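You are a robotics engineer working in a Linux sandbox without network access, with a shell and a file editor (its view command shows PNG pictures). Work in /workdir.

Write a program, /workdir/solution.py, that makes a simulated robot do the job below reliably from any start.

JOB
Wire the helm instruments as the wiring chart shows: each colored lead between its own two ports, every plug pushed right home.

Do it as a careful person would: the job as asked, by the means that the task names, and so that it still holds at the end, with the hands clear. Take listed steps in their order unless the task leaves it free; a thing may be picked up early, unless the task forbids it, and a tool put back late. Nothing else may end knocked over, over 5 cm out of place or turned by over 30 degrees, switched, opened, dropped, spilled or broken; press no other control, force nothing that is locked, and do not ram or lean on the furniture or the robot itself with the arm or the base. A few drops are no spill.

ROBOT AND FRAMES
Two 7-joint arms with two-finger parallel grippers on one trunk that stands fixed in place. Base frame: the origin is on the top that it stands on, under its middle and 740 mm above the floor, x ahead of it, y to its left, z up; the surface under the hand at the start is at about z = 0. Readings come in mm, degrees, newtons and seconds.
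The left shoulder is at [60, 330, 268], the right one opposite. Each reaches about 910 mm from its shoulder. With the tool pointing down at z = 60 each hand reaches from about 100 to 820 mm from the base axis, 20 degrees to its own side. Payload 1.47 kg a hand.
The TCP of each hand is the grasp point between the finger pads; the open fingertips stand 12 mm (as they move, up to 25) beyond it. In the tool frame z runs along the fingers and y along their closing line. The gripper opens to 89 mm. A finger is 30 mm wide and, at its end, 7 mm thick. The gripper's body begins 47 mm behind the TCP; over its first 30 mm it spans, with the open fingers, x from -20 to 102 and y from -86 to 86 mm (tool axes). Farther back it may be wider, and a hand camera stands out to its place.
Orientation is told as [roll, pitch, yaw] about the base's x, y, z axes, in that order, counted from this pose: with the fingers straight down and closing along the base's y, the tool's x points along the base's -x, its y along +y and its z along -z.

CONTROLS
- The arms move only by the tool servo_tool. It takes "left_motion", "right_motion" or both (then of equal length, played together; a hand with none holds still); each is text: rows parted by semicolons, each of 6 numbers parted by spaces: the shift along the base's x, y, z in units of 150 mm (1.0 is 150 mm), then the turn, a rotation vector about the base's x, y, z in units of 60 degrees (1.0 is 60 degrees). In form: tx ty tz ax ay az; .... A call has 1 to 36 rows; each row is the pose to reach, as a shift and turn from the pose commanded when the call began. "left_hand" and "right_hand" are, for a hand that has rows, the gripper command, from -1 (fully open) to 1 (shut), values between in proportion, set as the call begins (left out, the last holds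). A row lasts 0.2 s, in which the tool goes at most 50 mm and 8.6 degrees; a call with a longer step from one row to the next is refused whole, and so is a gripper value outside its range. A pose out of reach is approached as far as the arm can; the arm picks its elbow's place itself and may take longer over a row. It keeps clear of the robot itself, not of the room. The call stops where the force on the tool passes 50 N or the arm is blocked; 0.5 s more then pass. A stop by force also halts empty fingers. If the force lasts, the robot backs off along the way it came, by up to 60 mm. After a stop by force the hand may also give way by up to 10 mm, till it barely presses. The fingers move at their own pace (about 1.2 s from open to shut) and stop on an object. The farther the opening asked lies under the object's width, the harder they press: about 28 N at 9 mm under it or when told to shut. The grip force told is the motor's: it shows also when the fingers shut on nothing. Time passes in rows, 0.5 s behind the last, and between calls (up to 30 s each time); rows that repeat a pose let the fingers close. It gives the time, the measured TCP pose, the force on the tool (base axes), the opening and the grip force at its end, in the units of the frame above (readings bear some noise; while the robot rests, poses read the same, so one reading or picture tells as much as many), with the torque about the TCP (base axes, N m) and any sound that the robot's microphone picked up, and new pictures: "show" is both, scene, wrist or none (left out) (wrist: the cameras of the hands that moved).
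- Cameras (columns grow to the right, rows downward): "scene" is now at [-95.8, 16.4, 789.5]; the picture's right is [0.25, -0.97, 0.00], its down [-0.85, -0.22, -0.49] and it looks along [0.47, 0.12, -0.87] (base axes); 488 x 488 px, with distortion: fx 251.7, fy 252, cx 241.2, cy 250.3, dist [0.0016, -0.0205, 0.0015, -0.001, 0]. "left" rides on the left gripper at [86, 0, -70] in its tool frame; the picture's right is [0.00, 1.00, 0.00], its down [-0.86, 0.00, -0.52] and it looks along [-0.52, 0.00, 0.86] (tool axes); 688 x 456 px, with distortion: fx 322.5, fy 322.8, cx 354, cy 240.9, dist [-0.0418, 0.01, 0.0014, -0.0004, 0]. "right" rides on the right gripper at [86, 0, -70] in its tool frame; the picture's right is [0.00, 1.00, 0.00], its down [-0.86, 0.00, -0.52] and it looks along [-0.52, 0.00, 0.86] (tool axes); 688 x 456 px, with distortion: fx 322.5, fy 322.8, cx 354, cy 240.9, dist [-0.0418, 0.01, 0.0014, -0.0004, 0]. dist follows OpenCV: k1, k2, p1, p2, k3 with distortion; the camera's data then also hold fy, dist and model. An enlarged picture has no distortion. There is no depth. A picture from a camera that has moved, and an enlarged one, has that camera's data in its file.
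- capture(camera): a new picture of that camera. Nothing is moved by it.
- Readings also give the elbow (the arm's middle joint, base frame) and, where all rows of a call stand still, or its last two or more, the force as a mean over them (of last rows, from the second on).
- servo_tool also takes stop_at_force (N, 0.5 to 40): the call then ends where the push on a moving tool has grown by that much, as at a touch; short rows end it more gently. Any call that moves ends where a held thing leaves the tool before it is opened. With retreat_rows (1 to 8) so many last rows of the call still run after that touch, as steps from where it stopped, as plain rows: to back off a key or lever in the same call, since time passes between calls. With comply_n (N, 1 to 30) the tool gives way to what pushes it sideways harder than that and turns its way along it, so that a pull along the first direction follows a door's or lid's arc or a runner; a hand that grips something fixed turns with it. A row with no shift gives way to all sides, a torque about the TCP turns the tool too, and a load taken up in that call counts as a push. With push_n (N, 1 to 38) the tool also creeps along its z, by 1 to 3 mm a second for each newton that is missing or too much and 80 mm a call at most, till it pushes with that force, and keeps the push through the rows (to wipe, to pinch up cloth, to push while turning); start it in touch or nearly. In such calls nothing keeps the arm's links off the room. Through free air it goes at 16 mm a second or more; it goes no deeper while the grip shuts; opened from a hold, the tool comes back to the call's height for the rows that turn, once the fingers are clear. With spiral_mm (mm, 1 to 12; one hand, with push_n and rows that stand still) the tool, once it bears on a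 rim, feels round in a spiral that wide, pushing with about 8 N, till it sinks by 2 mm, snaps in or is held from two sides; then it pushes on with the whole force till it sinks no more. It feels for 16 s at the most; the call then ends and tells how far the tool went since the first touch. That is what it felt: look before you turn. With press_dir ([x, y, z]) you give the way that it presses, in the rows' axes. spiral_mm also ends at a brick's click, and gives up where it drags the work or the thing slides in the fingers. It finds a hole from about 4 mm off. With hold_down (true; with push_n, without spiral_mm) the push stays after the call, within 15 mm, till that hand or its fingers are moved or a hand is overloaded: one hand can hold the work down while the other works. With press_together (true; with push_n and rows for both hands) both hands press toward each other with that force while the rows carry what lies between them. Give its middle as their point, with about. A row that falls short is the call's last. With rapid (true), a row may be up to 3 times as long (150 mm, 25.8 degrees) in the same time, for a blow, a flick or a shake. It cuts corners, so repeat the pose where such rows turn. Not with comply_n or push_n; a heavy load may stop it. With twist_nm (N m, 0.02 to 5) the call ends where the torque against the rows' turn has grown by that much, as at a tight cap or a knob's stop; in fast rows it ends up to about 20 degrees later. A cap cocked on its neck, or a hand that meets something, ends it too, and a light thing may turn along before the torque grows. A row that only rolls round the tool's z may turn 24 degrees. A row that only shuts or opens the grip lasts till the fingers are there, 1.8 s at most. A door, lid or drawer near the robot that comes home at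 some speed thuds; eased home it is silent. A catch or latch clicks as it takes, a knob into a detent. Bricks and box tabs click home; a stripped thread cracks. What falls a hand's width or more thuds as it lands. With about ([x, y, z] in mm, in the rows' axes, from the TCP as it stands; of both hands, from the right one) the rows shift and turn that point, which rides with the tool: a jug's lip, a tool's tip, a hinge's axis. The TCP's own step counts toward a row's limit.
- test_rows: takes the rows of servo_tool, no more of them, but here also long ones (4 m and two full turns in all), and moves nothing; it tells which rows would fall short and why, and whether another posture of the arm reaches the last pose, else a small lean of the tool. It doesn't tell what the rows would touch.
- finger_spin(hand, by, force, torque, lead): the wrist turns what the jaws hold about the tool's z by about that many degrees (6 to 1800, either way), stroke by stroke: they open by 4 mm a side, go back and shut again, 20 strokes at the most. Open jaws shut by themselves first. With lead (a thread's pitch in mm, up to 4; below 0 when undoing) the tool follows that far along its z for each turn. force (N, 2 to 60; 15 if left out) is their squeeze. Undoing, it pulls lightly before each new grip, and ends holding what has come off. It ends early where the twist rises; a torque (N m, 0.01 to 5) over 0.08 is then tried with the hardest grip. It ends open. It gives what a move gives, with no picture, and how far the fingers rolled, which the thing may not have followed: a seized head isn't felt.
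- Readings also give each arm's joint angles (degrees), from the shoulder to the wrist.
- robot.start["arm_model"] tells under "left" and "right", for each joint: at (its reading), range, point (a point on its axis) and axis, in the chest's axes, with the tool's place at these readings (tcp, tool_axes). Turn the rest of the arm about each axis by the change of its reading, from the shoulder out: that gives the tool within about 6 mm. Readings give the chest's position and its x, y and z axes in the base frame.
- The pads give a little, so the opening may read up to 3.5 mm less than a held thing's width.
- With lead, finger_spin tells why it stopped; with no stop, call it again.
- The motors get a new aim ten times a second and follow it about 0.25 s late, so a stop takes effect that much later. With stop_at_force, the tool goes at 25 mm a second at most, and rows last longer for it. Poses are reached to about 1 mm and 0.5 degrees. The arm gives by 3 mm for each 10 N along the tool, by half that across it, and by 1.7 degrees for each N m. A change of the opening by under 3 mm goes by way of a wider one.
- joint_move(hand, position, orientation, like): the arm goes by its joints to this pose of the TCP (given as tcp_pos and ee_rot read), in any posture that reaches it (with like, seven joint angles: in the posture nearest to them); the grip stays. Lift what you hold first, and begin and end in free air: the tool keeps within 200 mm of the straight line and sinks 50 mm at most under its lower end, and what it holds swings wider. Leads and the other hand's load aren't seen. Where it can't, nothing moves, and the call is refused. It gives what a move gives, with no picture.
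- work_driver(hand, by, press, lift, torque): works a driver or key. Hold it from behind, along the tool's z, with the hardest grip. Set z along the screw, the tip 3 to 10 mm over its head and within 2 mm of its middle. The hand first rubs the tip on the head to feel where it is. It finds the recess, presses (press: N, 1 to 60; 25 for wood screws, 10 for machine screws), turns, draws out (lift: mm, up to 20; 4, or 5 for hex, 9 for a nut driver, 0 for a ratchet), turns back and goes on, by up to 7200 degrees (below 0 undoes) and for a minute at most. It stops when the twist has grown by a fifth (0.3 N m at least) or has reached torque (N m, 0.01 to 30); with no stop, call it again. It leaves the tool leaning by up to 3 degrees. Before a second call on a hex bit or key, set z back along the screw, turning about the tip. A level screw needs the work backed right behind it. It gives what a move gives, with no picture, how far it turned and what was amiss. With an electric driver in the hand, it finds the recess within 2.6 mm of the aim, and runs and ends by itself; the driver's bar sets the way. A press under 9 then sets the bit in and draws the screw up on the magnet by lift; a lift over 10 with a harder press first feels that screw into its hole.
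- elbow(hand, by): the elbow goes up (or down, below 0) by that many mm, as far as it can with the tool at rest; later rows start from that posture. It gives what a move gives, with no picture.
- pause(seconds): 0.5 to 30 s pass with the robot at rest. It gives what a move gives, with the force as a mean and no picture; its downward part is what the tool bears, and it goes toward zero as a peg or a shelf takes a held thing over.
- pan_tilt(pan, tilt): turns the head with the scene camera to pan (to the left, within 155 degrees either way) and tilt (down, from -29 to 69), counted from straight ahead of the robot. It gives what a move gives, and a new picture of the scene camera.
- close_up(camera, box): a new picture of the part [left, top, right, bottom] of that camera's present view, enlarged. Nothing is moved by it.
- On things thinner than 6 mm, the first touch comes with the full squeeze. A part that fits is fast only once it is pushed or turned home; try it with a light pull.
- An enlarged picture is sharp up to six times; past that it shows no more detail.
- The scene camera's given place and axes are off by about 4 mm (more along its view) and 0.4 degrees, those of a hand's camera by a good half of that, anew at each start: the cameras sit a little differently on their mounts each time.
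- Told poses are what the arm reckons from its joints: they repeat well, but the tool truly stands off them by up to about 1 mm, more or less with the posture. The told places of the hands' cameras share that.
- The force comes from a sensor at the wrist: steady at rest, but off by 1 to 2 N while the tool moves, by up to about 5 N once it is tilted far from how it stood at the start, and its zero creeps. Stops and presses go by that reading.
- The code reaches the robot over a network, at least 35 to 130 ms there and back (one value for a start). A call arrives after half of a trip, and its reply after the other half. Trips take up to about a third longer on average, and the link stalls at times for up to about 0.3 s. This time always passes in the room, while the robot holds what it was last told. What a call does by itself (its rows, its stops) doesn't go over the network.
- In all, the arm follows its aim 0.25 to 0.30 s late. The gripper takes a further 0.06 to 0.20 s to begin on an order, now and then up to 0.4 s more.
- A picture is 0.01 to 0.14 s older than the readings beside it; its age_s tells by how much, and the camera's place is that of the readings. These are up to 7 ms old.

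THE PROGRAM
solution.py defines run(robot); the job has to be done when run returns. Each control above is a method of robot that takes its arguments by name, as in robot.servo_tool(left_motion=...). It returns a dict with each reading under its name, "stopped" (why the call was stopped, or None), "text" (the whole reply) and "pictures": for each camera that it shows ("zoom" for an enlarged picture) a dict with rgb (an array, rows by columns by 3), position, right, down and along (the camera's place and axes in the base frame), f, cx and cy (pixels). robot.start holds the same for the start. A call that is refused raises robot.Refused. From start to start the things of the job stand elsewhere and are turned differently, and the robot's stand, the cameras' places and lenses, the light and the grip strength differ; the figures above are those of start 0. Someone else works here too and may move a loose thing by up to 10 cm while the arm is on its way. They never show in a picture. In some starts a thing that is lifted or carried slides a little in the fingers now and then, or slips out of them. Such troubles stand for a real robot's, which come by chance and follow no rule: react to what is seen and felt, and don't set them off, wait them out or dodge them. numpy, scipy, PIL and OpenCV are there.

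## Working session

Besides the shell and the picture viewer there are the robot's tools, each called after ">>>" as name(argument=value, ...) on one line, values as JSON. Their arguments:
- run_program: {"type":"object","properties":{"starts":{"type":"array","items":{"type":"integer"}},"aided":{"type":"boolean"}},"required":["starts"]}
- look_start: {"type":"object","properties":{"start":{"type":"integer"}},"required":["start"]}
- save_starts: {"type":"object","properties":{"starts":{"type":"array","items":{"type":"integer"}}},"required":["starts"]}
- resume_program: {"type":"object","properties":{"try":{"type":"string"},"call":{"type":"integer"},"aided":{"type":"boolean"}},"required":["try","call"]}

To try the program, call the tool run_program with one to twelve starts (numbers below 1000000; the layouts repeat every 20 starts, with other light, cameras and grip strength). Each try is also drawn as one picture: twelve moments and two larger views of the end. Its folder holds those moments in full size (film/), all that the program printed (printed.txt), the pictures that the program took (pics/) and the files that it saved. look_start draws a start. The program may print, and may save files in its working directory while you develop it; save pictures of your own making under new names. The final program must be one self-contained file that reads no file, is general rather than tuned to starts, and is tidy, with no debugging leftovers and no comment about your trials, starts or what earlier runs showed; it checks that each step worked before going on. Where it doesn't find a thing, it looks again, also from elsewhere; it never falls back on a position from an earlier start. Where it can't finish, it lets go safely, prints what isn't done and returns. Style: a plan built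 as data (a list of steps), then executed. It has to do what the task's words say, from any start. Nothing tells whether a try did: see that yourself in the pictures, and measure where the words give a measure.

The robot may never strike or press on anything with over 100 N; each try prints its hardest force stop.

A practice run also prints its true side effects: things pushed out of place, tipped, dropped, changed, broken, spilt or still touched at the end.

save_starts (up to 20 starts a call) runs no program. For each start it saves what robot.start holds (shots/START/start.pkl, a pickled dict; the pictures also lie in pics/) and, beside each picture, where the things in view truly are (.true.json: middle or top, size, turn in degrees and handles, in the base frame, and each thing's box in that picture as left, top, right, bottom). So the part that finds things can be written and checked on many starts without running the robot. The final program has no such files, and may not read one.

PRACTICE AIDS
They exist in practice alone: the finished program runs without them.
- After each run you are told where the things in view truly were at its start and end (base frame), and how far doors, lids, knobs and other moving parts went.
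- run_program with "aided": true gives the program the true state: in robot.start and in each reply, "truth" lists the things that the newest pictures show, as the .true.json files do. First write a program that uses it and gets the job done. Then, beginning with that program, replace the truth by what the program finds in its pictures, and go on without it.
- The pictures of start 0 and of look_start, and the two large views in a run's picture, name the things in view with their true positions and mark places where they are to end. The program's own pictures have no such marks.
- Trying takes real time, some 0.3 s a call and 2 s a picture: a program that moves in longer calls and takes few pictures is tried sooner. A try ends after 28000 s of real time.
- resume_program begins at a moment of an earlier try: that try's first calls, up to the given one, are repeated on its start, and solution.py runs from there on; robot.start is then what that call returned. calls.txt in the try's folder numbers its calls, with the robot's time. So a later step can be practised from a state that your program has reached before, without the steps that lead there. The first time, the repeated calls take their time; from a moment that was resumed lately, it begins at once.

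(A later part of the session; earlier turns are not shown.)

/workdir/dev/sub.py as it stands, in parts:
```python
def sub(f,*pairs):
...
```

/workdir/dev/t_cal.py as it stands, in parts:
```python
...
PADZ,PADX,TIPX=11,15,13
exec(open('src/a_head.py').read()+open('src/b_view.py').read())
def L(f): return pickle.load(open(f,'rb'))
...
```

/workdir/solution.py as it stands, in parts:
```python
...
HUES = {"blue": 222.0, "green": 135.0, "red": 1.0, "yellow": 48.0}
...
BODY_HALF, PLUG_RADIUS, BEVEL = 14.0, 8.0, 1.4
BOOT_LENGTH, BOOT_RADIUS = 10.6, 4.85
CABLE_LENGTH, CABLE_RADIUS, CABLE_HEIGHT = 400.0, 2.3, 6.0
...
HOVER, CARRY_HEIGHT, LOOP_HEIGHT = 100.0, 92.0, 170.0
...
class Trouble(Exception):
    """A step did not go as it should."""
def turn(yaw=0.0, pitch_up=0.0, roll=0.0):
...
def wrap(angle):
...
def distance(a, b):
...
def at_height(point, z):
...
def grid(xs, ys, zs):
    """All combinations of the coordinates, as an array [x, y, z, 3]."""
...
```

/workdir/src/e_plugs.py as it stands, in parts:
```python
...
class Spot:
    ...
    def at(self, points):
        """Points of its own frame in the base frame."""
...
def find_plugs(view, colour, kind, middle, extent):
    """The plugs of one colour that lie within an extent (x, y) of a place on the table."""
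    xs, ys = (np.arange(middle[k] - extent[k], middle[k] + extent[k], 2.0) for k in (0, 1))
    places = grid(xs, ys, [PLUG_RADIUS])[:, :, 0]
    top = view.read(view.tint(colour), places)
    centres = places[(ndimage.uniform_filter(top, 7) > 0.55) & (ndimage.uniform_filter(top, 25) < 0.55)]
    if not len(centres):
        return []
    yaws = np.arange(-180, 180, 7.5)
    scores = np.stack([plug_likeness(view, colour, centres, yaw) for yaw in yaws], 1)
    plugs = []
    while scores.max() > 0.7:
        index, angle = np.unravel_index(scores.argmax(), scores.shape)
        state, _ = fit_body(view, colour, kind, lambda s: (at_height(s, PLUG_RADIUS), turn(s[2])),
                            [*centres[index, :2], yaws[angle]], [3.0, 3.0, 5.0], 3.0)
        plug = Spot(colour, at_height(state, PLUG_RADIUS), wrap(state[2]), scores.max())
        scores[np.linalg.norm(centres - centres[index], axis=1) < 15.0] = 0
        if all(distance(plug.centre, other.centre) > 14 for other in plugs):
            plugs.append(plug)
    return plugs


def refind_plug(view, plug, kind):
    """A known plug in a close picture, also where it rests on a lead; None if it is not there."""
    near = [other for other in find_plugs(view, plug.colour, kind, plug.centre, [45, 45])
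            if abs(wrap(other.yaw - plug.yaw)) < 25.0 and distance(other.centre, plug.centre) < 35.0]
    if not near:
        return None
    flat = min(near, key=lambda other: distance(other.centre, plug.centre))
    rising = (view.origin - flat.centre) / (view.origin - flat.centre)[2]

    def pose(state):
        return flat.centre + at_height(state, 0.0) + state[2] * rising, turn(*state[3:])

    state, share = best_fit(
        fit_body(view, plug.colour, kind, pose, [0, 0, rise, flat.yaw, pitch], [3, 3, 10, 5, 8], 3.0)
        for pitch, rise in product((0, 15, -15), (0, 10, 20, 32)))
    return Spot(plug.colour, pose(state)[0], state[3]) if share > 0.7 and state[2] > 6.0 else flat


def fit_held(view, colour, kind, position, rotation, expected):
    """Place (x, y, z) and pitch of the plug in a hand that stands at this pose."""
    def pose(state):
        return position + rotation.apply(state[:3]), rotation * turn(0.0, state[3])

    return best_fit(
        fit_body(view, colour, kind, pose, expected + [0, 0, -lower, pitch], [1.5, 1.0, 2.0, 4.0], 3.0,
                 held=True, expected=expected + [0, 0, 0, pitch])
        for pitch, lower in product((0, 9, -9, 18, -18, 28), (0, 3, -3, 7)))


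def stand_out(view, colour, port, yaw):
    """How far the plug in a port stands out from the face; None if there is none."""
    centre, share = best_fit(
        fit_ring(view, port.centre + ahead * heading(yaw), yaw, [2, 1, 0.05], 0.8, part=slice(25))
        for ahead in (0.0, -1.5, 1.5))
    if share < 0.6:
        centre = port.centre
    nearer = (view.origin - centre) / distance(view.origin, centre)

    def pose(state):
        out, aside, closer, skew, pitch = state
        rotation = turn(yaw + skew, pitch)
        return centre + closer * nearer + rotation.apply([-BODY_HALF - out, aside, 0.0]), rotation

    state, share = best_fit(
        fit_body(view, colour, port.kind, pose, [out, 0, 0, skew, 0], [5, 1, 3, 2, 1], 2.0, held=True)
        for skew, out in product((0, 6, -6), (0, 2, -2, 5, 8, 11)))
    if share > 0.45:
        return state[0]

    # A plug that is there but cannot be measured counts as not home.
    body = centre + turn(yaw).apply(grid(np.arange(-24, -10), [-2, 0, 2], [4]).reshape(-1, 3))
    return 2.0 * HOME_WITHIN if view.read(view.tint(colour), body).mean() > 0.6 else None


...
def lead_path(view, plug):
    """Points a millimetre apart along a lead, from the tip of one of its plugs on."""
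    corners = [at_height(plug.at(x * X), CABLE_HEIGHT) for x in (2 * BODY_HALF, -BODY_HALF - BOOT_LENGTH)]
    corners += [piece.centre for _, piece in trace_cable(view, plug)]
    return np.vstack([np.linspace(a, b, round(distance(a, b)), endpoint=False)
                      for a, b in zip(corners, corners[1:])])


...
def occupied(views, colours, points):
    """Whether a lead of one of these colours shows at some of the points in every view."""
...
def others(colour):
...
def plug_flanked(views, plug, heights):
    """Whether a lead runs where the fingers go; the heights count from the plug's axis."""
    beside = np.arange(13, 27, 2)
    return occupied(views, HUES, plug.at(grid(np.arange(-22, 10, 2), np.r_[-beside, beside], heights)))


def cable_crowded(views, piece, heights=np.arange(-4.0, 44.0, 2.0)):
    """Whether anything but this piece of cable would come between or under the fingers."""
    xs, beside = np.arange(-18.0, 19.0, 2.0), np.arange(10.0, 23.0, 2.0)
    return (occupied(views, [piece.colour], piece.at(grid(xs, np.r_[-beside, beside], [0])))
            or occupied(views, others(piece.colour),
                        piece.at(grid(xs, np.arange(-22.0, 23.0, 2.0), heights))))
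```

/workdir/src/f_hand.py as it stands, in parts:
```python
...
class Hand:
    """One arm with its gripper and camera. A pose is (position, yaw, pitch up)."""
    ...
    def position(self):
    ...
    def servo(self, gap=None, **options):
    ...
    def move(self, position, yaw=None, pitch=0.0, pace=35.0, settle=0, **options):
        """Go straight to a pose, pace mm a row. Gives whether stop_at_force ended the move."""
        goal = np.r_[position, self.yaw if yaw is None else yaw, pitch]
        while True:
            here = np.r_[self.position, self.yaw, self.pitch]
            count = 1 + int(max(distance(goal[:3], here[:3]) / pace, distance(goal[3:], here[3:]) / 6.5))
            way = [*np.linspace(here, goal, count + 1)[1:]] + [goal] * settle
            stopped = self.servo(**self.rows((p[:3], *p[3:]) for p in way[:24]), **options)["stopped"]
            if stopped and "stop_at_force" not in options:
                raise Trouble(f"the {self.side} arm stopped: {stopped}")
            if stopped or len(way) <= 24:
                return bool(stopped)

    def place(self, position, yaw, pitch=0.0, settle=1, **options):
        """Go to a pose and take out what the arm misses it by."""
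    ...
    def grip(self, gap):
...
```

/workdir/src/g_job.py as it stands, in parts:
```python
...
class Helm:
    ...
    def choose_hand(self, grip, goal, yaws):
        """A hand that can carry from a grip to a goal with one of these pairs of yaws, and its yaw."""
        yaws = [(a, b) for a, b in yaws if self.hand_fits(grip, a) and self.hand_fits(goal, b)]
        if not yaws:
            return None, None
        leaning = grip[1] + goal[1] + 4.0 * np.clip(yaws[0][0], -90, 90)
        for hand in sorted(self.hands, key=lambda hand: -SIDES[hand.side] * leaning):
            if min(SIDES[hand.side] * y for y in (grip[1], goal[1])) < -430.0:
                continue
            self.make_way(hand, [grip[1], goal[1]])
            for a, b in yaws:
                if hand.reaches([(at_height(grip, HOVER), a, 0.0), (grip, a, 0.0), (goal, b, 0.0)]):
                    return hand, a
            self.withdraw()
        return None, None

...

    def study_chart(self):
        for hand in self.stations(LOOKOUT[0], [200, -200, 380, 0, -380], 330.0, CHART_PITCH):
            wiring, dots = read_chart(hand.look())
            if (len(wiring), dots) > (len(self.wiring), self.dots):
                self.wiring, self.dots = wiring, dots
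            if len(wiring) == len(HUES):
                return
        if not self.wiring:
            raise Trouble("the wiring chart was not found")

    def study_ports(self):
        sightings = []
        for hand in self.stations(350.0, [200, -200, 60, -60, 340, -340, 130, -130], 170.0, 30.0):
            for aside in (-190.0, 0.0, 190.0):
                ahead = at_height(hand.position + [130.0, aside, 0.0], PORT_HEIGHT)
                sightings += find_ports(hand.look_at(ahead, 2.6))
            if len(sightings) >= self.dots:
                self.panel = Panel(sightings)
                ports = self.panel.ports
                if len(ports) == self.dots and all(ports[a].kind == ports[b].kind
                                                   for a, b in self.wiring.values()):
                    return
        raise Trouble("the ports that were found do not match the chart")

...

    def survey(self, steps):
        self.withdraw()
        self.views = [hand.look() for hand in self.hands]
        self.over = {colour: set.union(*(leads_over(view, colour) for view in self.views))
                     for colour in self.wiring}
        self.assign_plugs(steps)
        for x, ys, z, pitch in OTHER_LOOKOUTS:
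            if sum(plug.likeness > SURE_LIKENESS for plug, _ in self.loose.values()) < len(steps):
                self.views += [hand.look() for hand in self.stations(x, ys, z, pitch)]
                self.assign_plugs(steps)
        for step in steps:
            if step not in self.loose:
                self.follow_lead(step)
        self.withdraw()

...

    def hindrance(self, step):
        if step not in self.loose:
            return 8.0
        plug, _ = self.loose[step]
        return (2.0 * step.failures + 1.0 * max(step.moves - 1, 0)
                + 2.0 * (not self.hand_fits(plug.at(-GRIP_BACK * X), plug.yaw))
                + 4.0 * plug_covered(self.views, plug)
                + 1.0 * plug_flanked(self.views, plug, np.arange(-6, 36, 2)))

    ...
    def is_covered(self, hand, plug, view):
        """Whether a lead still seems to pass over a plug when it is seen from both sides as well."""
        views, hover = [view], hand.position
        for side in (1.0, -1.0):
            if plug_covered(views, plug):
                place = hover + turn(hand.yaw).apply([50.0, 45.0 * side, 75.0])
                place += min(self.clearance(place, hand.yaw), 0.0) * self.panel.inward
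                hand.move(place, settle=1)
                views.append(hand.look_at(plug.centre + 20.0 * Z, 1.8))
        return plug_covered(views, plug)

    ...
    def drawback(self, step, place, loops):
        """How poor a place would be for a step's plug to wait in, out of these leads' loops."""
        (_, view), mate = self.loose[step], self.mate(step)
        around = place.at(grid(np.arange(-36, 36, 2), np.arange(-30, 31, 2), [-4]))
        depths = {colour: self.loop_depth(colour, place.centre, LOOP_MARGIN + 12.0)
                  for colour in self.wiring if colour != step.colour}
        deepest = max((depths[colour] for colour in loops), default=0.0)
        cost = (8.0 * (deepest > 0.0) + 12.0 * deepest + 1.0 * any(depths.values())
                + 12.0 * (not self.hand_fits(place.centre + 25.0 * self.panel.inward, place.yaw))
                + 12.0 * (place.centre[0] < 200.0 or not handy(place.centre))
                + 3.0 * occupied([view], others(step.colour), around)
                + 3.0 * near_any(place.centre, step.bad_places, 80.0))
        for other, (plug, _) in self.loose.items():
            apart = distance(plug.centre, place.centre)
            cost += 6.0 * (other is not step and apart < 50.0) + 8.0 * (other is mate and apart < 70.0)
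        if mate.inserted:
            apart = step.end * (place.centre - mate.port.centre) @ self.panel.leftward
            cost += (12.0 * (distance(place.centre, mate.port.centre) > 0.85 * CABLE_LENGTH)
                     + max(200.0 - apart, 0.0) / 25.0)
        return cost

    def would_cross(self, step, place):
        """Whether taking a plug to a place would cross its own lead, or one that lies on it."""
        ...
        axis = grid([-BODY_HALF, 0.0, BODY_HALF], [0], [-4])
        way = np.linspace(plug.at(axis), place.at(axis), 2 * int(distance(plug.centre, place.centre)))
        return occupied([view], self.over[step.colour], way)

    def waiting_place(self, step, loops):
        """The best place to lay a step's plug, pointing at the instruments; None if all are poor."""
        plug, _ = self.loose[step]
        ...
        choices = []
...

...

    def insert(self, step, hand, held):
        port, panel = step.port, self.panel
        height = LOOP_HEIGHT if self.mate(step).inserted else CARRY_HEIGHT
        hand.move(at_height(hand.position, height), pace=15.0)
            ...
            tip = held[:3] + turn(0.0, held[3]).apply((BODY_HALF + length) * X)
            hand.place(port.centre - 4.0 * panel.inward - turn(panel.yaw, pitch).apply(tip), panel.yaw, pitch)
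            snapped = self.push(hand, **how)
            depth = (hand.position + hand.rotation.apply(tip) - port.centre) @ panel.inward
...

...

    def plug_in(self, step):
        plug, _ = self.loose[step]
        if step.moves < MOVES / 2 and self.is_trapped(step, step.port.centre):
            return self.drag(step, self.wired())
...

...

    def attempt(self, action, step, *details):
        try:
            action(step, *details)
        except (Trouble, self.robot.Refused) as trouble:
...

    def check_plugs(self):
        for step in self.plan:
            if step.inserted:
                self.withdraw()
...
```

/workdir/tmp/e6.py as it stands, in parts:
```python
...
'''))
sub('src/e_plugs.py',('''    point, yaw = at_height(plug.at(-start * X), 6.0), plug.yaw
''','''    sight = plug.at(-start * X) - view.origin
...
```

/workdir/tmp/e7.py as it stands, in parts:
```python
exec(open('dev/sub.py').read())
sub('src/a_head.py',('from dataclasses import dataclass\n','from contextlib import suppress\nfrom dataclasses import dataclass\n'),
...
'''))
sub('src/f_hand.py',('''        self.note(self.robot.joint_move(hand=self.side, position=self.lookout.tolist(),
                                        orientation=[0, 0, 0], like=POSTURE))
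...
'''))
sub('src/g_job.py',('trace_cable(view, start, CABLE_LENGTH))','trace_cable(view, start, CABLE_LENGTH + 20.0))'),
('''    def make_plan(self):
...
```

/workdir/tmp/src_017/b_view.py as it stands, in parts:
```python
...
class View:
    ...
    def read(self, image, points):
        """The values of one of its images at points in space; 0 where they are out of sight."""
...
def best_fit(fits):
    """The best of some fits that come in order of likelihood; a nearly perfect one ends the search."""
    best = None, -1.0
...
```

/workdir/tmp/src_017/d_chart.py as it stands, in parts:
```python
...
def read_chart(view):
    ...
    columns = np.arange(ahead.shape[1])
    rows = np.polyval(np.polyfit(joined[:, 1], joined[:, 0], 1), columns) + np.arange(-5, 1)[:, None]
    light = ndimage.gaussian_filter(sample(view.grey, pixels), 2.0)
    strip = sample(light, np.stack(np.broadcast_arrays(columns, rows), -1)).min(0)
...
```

```bash
cd /workdir && cat > tmp/e8.py <<'E'
exec(open('dev/sub.py').read())
sub('src/b_view.py',('The best of some fits that come in order of likelihood; a nearly perfect one ends the search.','The best of some fits, the likeliest first; a nearly perfect one ends the search.'))
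sub('src/d_chart.py',('''    rows = np.polyval(np.polyfit(joined[:, 1], joined[:, 0], 1), columns) + np.arange(-5, 1)[:, None]
''','''    line = np.polyfit(joined[:, 1], joined[:, 0], 1)
    rows = np.polyval(line, columns) + np.arange(-5, 1)[:, None]
'''))
sub('src/e_plugs.py',
('''    centres = places[(ndimage.uniform_filter(top, 7) > 0.55) & (ndimage.uniform_filter(top, 25) < 0.55)]
''','''    solid, large = (ndimage.uniform_filter(top, size) > 0.55 for size in (7, 25))
    centres = places[solid & ~large]
'''),
('''            if abs(wrap(other.yaw - plug.yaw)) < 25.0 and distance(other.centre, plug.centre) < 35.0]''','''            if abs(wrap(other.yaw - plug.yaw)) < 25 and distance(other.centre, plug.centre) < 35]'''),
('[3, 3, 10, 5, 8], 3.0)','[3, 3, 10, 5, 8], 3)'),
('[1.5, 1.0, 2.0, 4.0], 3.0,','[1.5, 1, 2, 4], 3.0,'),
('[5, 1, 3, 2, 1], 2.0, held=True)','[5, 1, 3, 2, 1], 2, held=True)'),
('''    corners = [at_height(plug.at(x * X), CABLE_HEIGHT) for x in (2 * BODY_HALF, -BODY_HALF - BOOT_LENGTH)]
''','''    corners = [at_height(plug.at(x * X), CABLE_HEIGHT)
               for x in (2 * BODY_HALF, -BODY_HALF - BOOT_LENGTH)]
'''),
('''    beside = np.arange(13, 27, 2)
    return occupied(views, HUES, plug.at(grid(np.arange(-22, 10, 2), np.r_[-beside, beside], heights)))
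''','''    xs, beside = np.arange(-22, 10, 2), np.arange(13, 27, 2)
    return occupied(views, HUES, plug.at(grid(xs, np.r_[-beside, beside], heights)))
'''),
('def cable_crowded(views, piece, heights=np.arange(-4.0, 44.0, 2.0)):','def cable_crowded(views, piece):'),
('''    xs, beside = np.arange(-18.0, 19.0, 2.0), np.arange(10.0, 23.0, 2.0)
''','''    xs, beside = np.arange(-18, 19, 2), np.arange(10, 23, 2)
    above = grid(xs, np.arange(-22, 23, 2), np.arange(-4, 44, 2))
'''),
('''            or occupied(views, others(piece.colour),
                        piece.at(grid(xs, np.arange(-22.0, 23.0, 2.0), heights))))''','''            or occupied(views, others(piece.colour), piece.at(above)))'''))
sub('src/f_hand.py',
('''            count = 1 + int(max(distance(goal[:3], here[:3]) / pace, distance(goal[3:], here[3:]) / 6.5))
            way = [*np.linspace(here, goal, count + 1)[1:]] + [goal] * settle
            stopped = self.servo(**self.rows((p[:3], *p[3:]) for p in way[:24]), **options)["stopped"]
''','''            count = max(distance(goal[:3], here[:3]) / pace, distance(goal[3:], here[3:]) / 6.5)
            way = [*np.linspace(here, goal, int(count) + 2)[1:]] + [goal] * settle
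            rows = self.rows((pose[:3], *pose[3:]) for pose in way[:24])
            stopped = self.servo(**rows, **options)["stopped"]
'''))
sub('src/g_job.py',
('A hand that can carry from a grip to a goal with one of these pairs of yaws, and its yaw.','A hand that can go from a grip to a goal with one of these pairs of yaws, and its yaw.'),
('Whether a lead still seems to pass over a plug when it is seen from both sides as well.','Whether a lead still seems to pass over a plug when seen from both sides as well.'),
('''            cost += 6.0 * (other is not step and apart < 50.0) + 8.0 * (other is mate and apart < 70.0)
''','''            cost += 6.0 * (other is not step and apart < 50) + 8.0 * (other is mate and apart < 70)
'''),
('''        way = np.linspace(plug.at(axis), place.at(axis), 2 * int(distance(plug.centre, place.centre)))
''','''        count = 2 * int(distance(plug.centre, place.centre))
        way = np.linspace(plug.at(axis), place.at(axis), count)
'''),
("The best place to lay a step's plug, pointing at the instruments; None if all are poor.","The best place to lay a step's plug, facing the instruments; None if all are poor."),
('''            hand.place(port.centre - 4.0 * panel.inward - turn(panel.yaw, pitch).apply(tip), panel.yaw, pitch)
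''','''            mouth = port.centre - 4.0 * panel.inward
            hand.place(mouth - turn(panel.yaw, pitch).apply(tip), panel.yaw, pitch)
'''),
('''    def study_chart(self):
''','''    def study_chart(self):
        """Read which ports each colour joins."""
'''),
('''    def study_ports(self):
''','''    def study_ports(self):
        """Look along the instruments till there is a port for each dot of the chart."""
'''),
('''    def survey(self, steps):
''','''    def survey(self, steps):
        """Look where the plugs of these steps lie now, and which leads lie across which."""
'''),
('''    def hindrance(self, step):
''','''    def hindrance(self, step):
        """How hard a step's plug is to take where it lies."""
'''),
('''    def insert(self, step, hand, held):
''','''    def insert(self, step, hand, held):
        """Carry a plug to its port and push it in. A lead's second plug lifts the cable clear."""
'''),
('''    def plug_in(self, step):
''','''    def plug_in(self, step):
        """Do a step, or else move its plug to where the step can be done."""
'''),
('''    def attempt(self, action, step, *details):
''','''    def attempt(self, action, step, *details):
        """Do an action for a step; if it fails, count that and let go."""
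'''),
('''    def check_plugs(self):
''','''    def check_plugs(self):
        """See that no plug has been pulled out by the work on the other leads."""
'''))
E
python3 tmp/e8.py && dev/build.sh final; awk 'length>100{print FILENAME":"FNR": "$0}' src/*.py
cat > dev/faults.py <<'E'

# practice only: let go of the plug in the middle of some carries
import random as _rnd
_mv = Hand.move; _N = [0]
def _move(self, position, yaw=None, *a, **k):
    if k.get('pace') == 20.0 and 12 < self.gap < 20 and position[2] in (LOOP_HEIGHT, CARRY_HEIGHT) and _N[0] < 4:
        r = _rnd.Random(int(1000 * self.position.sum()))
        if r.random() < (0.6 if position[2] == LOOP_HEIGHT else 0.2):
            _N[0] += 1; f = r.choice([0.1, 0.5, 0.8, 1.0])
            _mv(self, self.position + f * (position - self.position), self.yaw + f * (yaw - self.yaw), *a, **k)
            self.grip(40.0); self.grip(0.0); raise Trouble('injected slip')
    return _mv(self, position, yaw, *a, **k)
Hand.move = _move
E
dev/build.sh; cat dev/faults.py >> solution.py
```

```text
1428 solution.py
1509 solution.py
```

>>> run_program(starts=[58,7,100,101,103,104,105,109])

```text
start 58: the program ran to its end; ended at 609 s after 435 calls; force stops 0; side effects: none; picture: runs/018_start58/film.png
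truly, at the start (base frame, mm): blue lead middle [259.0, 82.0, 3.0]; blue plug middle [346.0, 186.0, 8.0], turned -67.0 degrees; blue plug middle [395.0, 72.0, 8.0], turned -67.0 degrees; green lead middle [279.0, 325.0, 3.0]; green plug middle [384.0, 411.0, 8.0], turned -78.0 degrees; green plug middle [411.0, 289.0, 8.0], turned -78.0 degrees; red lead middle [204.0, -215.0, 4.0]; red plug middle [338.0, -221.0, 8.0], turned -119.0 degrees; red plug middle [278.0, -328.0, 8.0], turned -120.0 degrees; yellow lead middle [217.0, -110.0, 4.0]; yellow plug middle [349.0, -45.0, 8.0], turned -87.0 degrees; yellow plug middle [322.0, -173.0, 8.0], turned -85.0 degrees; wiring chart middle [694.0, 295.0, 186.0], turned -87.0 degrees
truly, at the end (base frame, mm): blue lead middle [360.0, 213.0, 20.0]; blue plug middle [467.0, 335.0, 42.0], turned -90.0 degrees; blue plug middle [467.0, 90.0, 42.0], turned -90.0 degrees; green lead middle [356.0, 89.0, 21.0]; green plug middle [467.0, 200.0, 42.0], turned -90.0 degrees; green plug middle [467.0, -20.0, 42.0], turned -90.0 degrees; red lead middle [352.0, -174.0, 20.0]; red plug middle [465.0, -80.0, 42.0], turned -90.0 degrees; red plug middle [465.0, -267.0, 42.0], turned -90.0 degrees; yellow lead middle [352.0, -255.0, 21.0]; yellow plug middle [465.0, -163.0, 42.0], turned -90.0 degrees; yellow plug middle [465.0, -345.0, 42.0], turned -90.0 degrees; wiring chart middle [694.0, 295.0, 186.0], turned -87.0 degrees
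t 609 cpu 66 troubles 4

start 7: the program ran to its end; ended at 644 s after 433 calls; force stops 0; side effects: none; picture: runs/018_start7/film.png
truly, at the start (base frame, mm): blue lead middle [231.0, 53.0, 3.0]; blue plug middle [334.0, 152.0, 8.0], turned -72.0 degrees; blue plug middle [356.0, 32.0, 8.0], turned -69.0 degrees; green lead middle [212.0, 244.0, 3.0]; green plug middle [311.0, 337.0, 8.0], turned -74.0 degrees; green plug middle [346.0, 218.0, 8.0], turned -74.0 degrees; red lead middle [253.0, -303.0, 3.0]; red plug middle [358.0, -219.0, 8.0], turned -79.0 degrees; red plug middle [383.0, -341.0, 8.0], turned -79.0 degrees; yellow lead middle [204.0, -81.0, 3.0]; yellow plug middle [331.0, -35.0, 8.0], turned -93.0 degrees; yellow plug middle [316.0, -139.0, 8.0], turned -91.0 degrees
truly, at the end (base frame, mm): blue lead middle [360.0, 213.0, 20.0]; blue plug middle [467.0, 335.0, 42.0], turned -90.0 degrees; blue plug middle [467.0, 90.0, 42.0], turned -90.0 degrees; green lead middle [356.0, 90.0, 21.0]; green plug middle [467.0, 200.0, 42.0], turned -90.0 degrees; green plug middle [467.0, -20.0, 42.0], turned -90.0 degrees; red lead middle [352.0, -173.0, 21.0]; red plug middle [465.0, -80.0, 42.0], turned -90.0 degrees; red plug middle [465.0, -267.0, 42.0], turned -90.0 degrees; yellow lead middle [352.0, -255.0, 21.0]; yellow plug middle [465.0, -163.0, 42.0], turned -90.0 degrees; yellow plug middle [465.0, -345.0, 42.0], turned -90.0 degrees; wiring chart middle [680.0, 357.0, 186.0], turned -92.0 degrees
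t 644 cpu 70 troubles 4

start 100: the program ran to its end; ended at 638 s after 429 calls; force stops 0; side effects: none; picture: runs/018_start100/film.png
truly, at the start (base frame, mm): blue lead middle [275.0, 235.0, 3.0]; blue plug middle [393.0, 302.0, 8.0], turned -88.0 degrees; blue plug middle [399.0, 178.0, 8.0], turned -87.0 degrees; green lead middle [292.0, 455.0, 3.0]; green plug middle [415.0, 514.0, 8.0], turned -91.0 degrees; green plug middle [412.0, 390.0, 8.0], turned -91.0 degrees; red lead middle [178.0, -161.0, 3.0]; red plug middle [303.0, -111.0, 8.0], turned -95.0 degrees; red plug middle [292.0, -234.0, 8.0], turned -95.0 degrees; yellow lead middle [292.0, 10.0, 3.0]; yellow plug middle [418.0, 58.0, 8.0], turned -96.0 degrees; yellow plug middle [404.0, -65.0, 8.0], turned -96.0 degrees
truly, at the end (base frame, mm): blue lead middle [360.0, 313.0, 21.0]; blue plug middle [467.0, 435.0, 42.0], turned -90.0 degrees; blue plug middle [467.0, 190.0, 43.0], turned -91.0 degrees; green lead middle [356.0, 190.0, 21.0]; green plug middle [467.0, 300.0, 42.0], turned -90.0 degrees; green plug middle [467.0, 80.0, 42.0], turned -90.0 degrees; red lead middle [352.0, -72.0, 21.0]; red plug middle [465.0, 20.0, 42.0], turned -90.0 degrees; red plug middle [465.0, -167.0, 42.0], turned -90.0 degrees; yellow lead middle [352.0, -154.0, 22.0]; yellow plug middle [465.0, -63.0, 42.0], turned -90.0 degrees; yellow plug middle [465.0, -245.0, 42.0], turned -90.0 degrees
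t 638 cpu 69 troubles 4

start 101: the program ran to its end; ended at 460 s after 333 calls; force stops 0; side effects: none; picture: runs/018_start101/film.png
truly, at the start (base frame, mm): blue lead middle [272.0, 96.0, 3.0]; blue plug middle [404.0, 127.0, 8.0], turned -104.0 degrees; blue plug middle [375.0, 7.0, 8.0], turned -104.0 degrees; green lead middle [290.0, 386.0, 3.0]; green plug middle [424.0, 408.0, 8.0], turned -108.0 degrees; green plug middle [387.0, 290.0, 8.0], turned -108.0 degrees; red lead middle [288.0, -175.0, 3.0]; red plug middle [403.0, -106.0, 8.0], turned -86.0 degrees; red plug middle [411.0, -229.0, 8.0], turned -86.0 degrees; yellow lead middle [242.0, -102.0, 5.0]; yellow plug middle [368.0, -56.0, 8.0], turned -97.0 degrees; yellow plug middle [353.0, -178.0, 8.0], turned -98.0 degrees
truly, at the end (base frame, mm): blue lead middle [360.0, 213.0, 20.0]; blue plug middle [467.0, 335.0, 42.0], turned -90.0 degrees; blue plug middle [467.0, 90.0, 42.0], turned -90.0 degrees; green lead middle [356.0, 90.0, 21.0]; green plug middle [467.0, 200.0, 43.0], turned -90.0 degrees; green plug middle [467.0, -20.0, 42.0], turned -90.0 degrees; red lead middle [352.0, -172.0, 21.0]; red plug middle [465.0, -80.0, 42.0], turned -90.0 degrees; red plug middle [465.0, -267.0, 42.0], turned -90.0 degrees; yellow lead middle [352.0, -256.0, 21.0]; yellow plug middle [465.0, -163.0, 42.0], turned -90.0 degrees; yellow plug middle [465.0, -345.0, 42.0], turned -90.0 degrees
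t 460 cpu 40 troubles 3

start 103: the program ran to its end; ended at 466 s after 334 calls; force stops 0; side effects: none; picture: runs/018_start103/film.png
truly, at the start (base frame, mm): blue lead middle [239.0, 90.0, 3.0]; blue plug middle [357.0, 159.0, 8.0], turned -87.0 degrees; blue plug middle [363.0, 35.0, 8.0], turned -87.0 degrees; green lead middle [231.0, 332.0, 3.0]; green plug middle [363.0, 362.0, 8.0], turned -104.0 degrees; green plug middle [332.0, 242.0, 8.0], turned -104.0 degrees; red lead middle [221.0, -140.0, 3.0]; red plug middle [351.0, -105.0, 8.0], turned -102.0 degrees; red plug middle [324.0, -227.0, 8.0], turned -102.0 degrees; yellow lead middle [238.0, 11.0, 5.0]; yellow plug middle [355.0, 72.0, 8.0], turned -91.0 degrees; yellow plug middle [358.0, -53.0, 8.0], turned -89.0 degrees
truly, at the end (base frame, mm): blue lead middle [360.0, 213.0, 20.0]; blue plug middle [467.0, 335.0, 42.0], turned -90.0 degrees; blue plug middle [467.0, 90.0, 42.0], turned -90.0 degrees; green lead middle [356.0, 90.0, 21.0]; green plug middle [467.0, 200.0, 42.0], turned -90.0 degrees; green plug middle [467.0, -20.0, 42.0], turned -90.0 degrees; red lead middle [352.0, -173.0, 22.0]; red plug middle [465.0, -80.0, 42.0], turned -90.0 degrees; red plug middle [465.0, -267.0, 43.0], turned -90.0 degrees; yellow lead middle [352.0, -253.0, 20.0]; yellow plug middle [465.0, -163.0, 42.0], turned -90.0 degrees; yellow plug middle [465.0, -345.0, 42.0], turned -90.0 degrees; wiring chart middle [685.0, 283.0, 186.0], turned -84.0 degrees
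t 466 cpu 46 troubles 2

start 104: the program ran to its end; ended at 577 s after 392 calls; force stops 0; side effects: none; picture: runs/018_start104/film.png
truly, at the start (base frame, mm): blue lead middle [284.0, 150.0, 3.0]; blue plug middle [396.0, 228.0, 8.0], turned -82.0 degrees; blue plug middle [412.0, 105.0, 8.0], turned -82.0 degrees; green lead middle [298.0, 424.0, 3.0]; green plug middle [412.0, 497.0, 8.0], turned -85.0 degrees; green plug middle [424.0, 373.0, 8.0], turned -85.0 degrees; red lead middle [258.0, -172.0, 3.0]; red plug middle [391.0, -150.0, 8.0], turned -108.0 degrees; red plug middle [352.0, -268.0, 8.0], turned -108.0 degrees; yellow lead middle [205.0, 34.0, 4.0]; yellow plug middle [320.0, 104.0, 8.0], turned -86.0 degrees; yellow plug middle [327.0, -20.0, 8.0], turned -86.0 degrees
truly, at the end (base frame, mm): blue lead middle [360.0, 312.0, 20.0]; blue plug middle [467.0, 435.0, 42.0], turned -90.0 degrees; blue plug middle [467.0, 190.0, 42.0], turned -90.0 degrees; green lead middle [356.0, 190.0, 21.0]; green plug middle [467.0, 300.0, 42.0], turned -90.0 degrees; green plug middle [467.0, 80.0, 42.0], turned -90.0 degrees; red lead middle [352.0, -72.0, 21.0]; red plug middle [465.0, 20.0, 42.0], turned -90.0 degrees; red plug middle [465.0, -167.0, 42.0], turned -90.0 degrees; yellow lead middle [352.0, -155.0, 22.0]; yellow plug middle [465.0, -63.0, 43.0], turned -89.0 degrees; yellow plug middle [465.0, -245.0, 42.0], turned -90.0 degrees
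t 577 cpu 52 troubles 4

start 105: the program ran to its end; ended at 568 s after 391 calls; force stops 0; side effects: none; picture: runs/018_start105/film.png
truly, at the start (base frame, mm): blue lead middle [261.0, 47.0, 3.0]; blue plug middle [368.0, 130.0, 8.0], turned -79.0 degrees; blue plug middle [391.0, 8.0, 8.0], turned -79.0 degrees; green lead middle [225.0, 240.0, 3.0]; green plug middle [341.0, 312.0, 8.0], turned -85.0 degrees; green plug middle [351.0, 188.0, 8.0], turned -85.0 degrees; red lead middle [237.0, -339.0, 3.0]; red plug middle [354.0, -273.0, 8.0], turned -88.0 degrees; red plug middle [358.0, -397.0, 8.0], turned -88.0 degrees; yellow lead middle [233.0, -90.0, 3.0]; yellow plug middle [356.0, -37.0, 8.0], turned -94.0 degrees; yellow plug middle [347.0, -161.0, 8.0], turned -94.0 degrees
truly, at the end (base frame, mm): blue lead middle [360.0, 213.0, 21.0]; blue plug middle [467.0, 335.0, 42.0], turned -90.0 degrees; blue plug middle [467.0, 90.0, 42.0], turned -90.0 degrees; green lead middle [356.0, 90.0, 22.0]; green plug middle [467.0, 200.0, 43.0], turned -90.0 degrees; green plug middle [467.0, -20.0, 42.0], turned -90.0 degrees; red lead middle [352.0, -173.0, 22.0]; red plug middle [465.0, -80.0, 42.0], turned -90.0 degrees; red plug middle [465.0, -267.0, 42.0], turned -90.0 degrees; yellow lead middle [352.0, -253.0, 21.0]; yellow plug middle [465.0, -163.0, 42.0], turned -90.0 degrees; yellow plug middle [465.0, -345.0, 42.0], turned -90.0 degrees; wiring chart middle [699.0, 312.0, 186.0], turned -90.0 degrees
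t 568 cpu 70 troubles 4

start 109: the program ran to its end; ended at 515 s after 354 calls; force stops 0; side effects: none; picture: runs/018_start109/film.png
truly, at the start (base frame, mm): blue lead middle [279.0, 163.0, 3.0]; blue plug middle [392.0, 237.0, 8.0], turned -83.0 degrees; blue plug middle [408.0, 114.0, 8.0], turned -85.0 degrees; green lead middle [264.0, 424.0, 3.0]; green plug middle [375.0, 501.0, 8.0], turned -82.0 degrees; green plug middle [392.0, 378.0, 8.0], turned -82.0 degrees; red lead middle [222.0, -157.0, 3.0]; red plug middle [356.0, -146.0, 8.0], turned -113.0 degrees; red plug middle [308.0, -261.0, 8.0], turned -113.0 degrees; yellow lead middle [270.0, 173.0, 6.0]; yellow plug middle [417.0, 165.0, 8.0], turned -111.0 degrees; yellow plug middle [331.0, 65.0, 8.0], turned -119.0 degrees
truly, at the end (base frame, mm): blue lead middle [360.0, 313.0, 21.0]; blue plug middle [467.0, 435.0, 42.0], turned -90.0 degrees; blue plug middle [467.0, 190.0, 42.0], turned -90.0 degrees; green lead middle [356.0, 190.0, 21.0]; green plug middle [467.0, 300.0, 42.0], turned -90.0 degrees; green plug middle [467.0, 80.0, 42.0], turned -90.0 degrees; red lead middle [352.0, -72.0, 21.0]; red plug middle [465.0, 20.0, 42.0], turned -90.0 degrees; red plug middle [465.0, -167.0, 42.0], turned -90.0 degrees; yellow lead middle [352.0, -152.0, 20.0]; yellow plug middle [465.0, -63.0, 42.0], turned -90.0 degrees; yellow plug middle [465.0, -245.0, 42.0], turned -90.0 degrees
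t 515 cpu 51 troubles 4
```

```bash
cd /workdir && python3 dev/sum.py 018; python3 dev/drags.py 018
```

```text
018_start7 a:g4 b0 b2 [69 heard: thud] [!70 injected slip] a:g4 D:g4 b2 a:b2 D:b2 b2 [130 heard: thud] [!131 injected slip] b2 a:b2 D:b2 b2 [164 heard: thud] [!165 injected slip] b2 a:b2 D:b2 b2 [198 heard: thud] [!199 injected slip] b2 a:b2 D:b2 b2 a:y9 r5 r8 y9 y6 g4 g1 | out -0.0 -0.1 -0.0 -0.1 -0.0 -0.1 -0.3 -0.0
018_start58 U:y9 a:g4 b0 b2 [88 heard: thud] [!89 injected slip] b2 a:b2 D:b2 b2 [!125 injected slip] b2 a:b2 D:b2 b2 [160 heard: thud] [!161 injected slip] b2 a:b2 D:b2 b2 a:y9 r5 r8 [256 heard: thud] [!257 injected slip] r8 D:r8 r8 y9 y6 g4 g1 | out 0.1 -0.1 -0.0 -0.1 0.3 0.4 0.2 0.1
018_start100 a:y9 a:y6 r5 [69 heard: thud] [!70 injected slip] r5 r8 [111 heard: thud] [!112 injected slip] r8 D:r8 r8 [154 heard: thud] [!155 injected slip] r8 a:r8 D:r8 r8 [186 heard: thud] [!187 injected slip] r8 D:r8 r8 y9 y6 a:g4 b0 b2 g4 g1 | out -0.1 -0.2 -0.1 -0.0 0.0 -0.1 -0.2 -0.1
018_start101 a:g4 b0 b2 a:r8 y9 y6 r5 [155 heard: thud] [!156 injected slip] g4 g1 D:g1 [!206 cable was no longer where it had] g1 [228 heard: thud] [!229 injected slip] g1 r5 r8 | out -0.0 0.0 -0.0 -0.0 -0.0 0.0 0.0 0.1
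018_start103 a:r8 y9 y6 [69 heard: thud] [!70 injected slip] y6 a:g4 b0 b2 r5 r8 [197 heard: thud] [!198 injected slip] r8 g4 D:g4 g4 g1 | out -0.0 -0.2 0.0 -0.0 -0.2 -0.4 -0.3 -0.1
018_start104 a:y9 r5 r8 [73 heard: thud] [!74 injected slip] r8 D:r8 r8 y9 y6 a:g4 b0 b2 g4 g1 [276 heard: thud] [!277 injected slip] g1 [293 heard: thud] [!294 injected slip] g1 [!311 injected slip] g1 D:g1 g1 | out -0.0 -0.0 -0.0 -0.0 -0.0 -0.1 -0.3 -0.0
018_start105 a:r5 y9 [!47 injected slip] y9 y6 r5 r8 [146 heard: thud] [!147 injected slip] r8 [163 heard: thud] [!164 injected slip] r8 a:g4 a:g1 b0 [!238 injected slip] b0 b2 g4 D:g4 g4 g1 | out -0.0 -0.2 -0.0 0.0 -0.2 -0.2 -0.2 -0.0
018_start109 r5 [!31 injected slip] a:r5 y9 y6 [93 heard: thud] [!94 injected slip] y6 a:g4 b0 b2 [171 heard: thud] [!172 injected slip] b2 a:b2 D:b2 b2 r5 r8 [248 heard: thud] [!249 injected slip] r8 g4 g1 | out -0.0 -0.2 -0.0 -0.1 -0.1 -0.2 -0.3 -0.1
018 100 r8@136 50/50 -17° | r8@169 50/50 2° | r8@211 50/50 -23°
018 101 
018 103 g4@247 140/140 -105°
018 104 r8@98 50/50 -20° | g1@335 80/80 -1°
018 105 g4@309 51/50 49°
018 109 b2@186 80/80 -35°
018 58 b2@105 50/50 -2° | b2@141 80/80 -10° | b2@176 50/50 -3° | r8@282 49/50 -19°
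018 7 g4@96 80/80 51° | b2@112 49/50 3° | b2@146 80/80 -6° | b2@180 79/80 -32° | b2@214 50/50 -1°
```

```bash
cd /workdir && cat dev/build.sh && dev/build.sh final && wc -l solution.py && grep -n -i -E "dev only|injected|DBG|debug|start [0-9]|trial|open\(|pickle" solution.py; python -c "import ast;ast.parse(open('solution.py').read());print('ok')"
```

```text
#!/bin/bash
# dev/build.sh [final]
cd /workdir; cat src/[a-y]*.py > solution.py
[ "$1" = final ] || cat dev/recorder.py >> solution.py
python3 dev/lint.py && wc -l solution.py
1428 solution.py
1428 solution.py
ok
```

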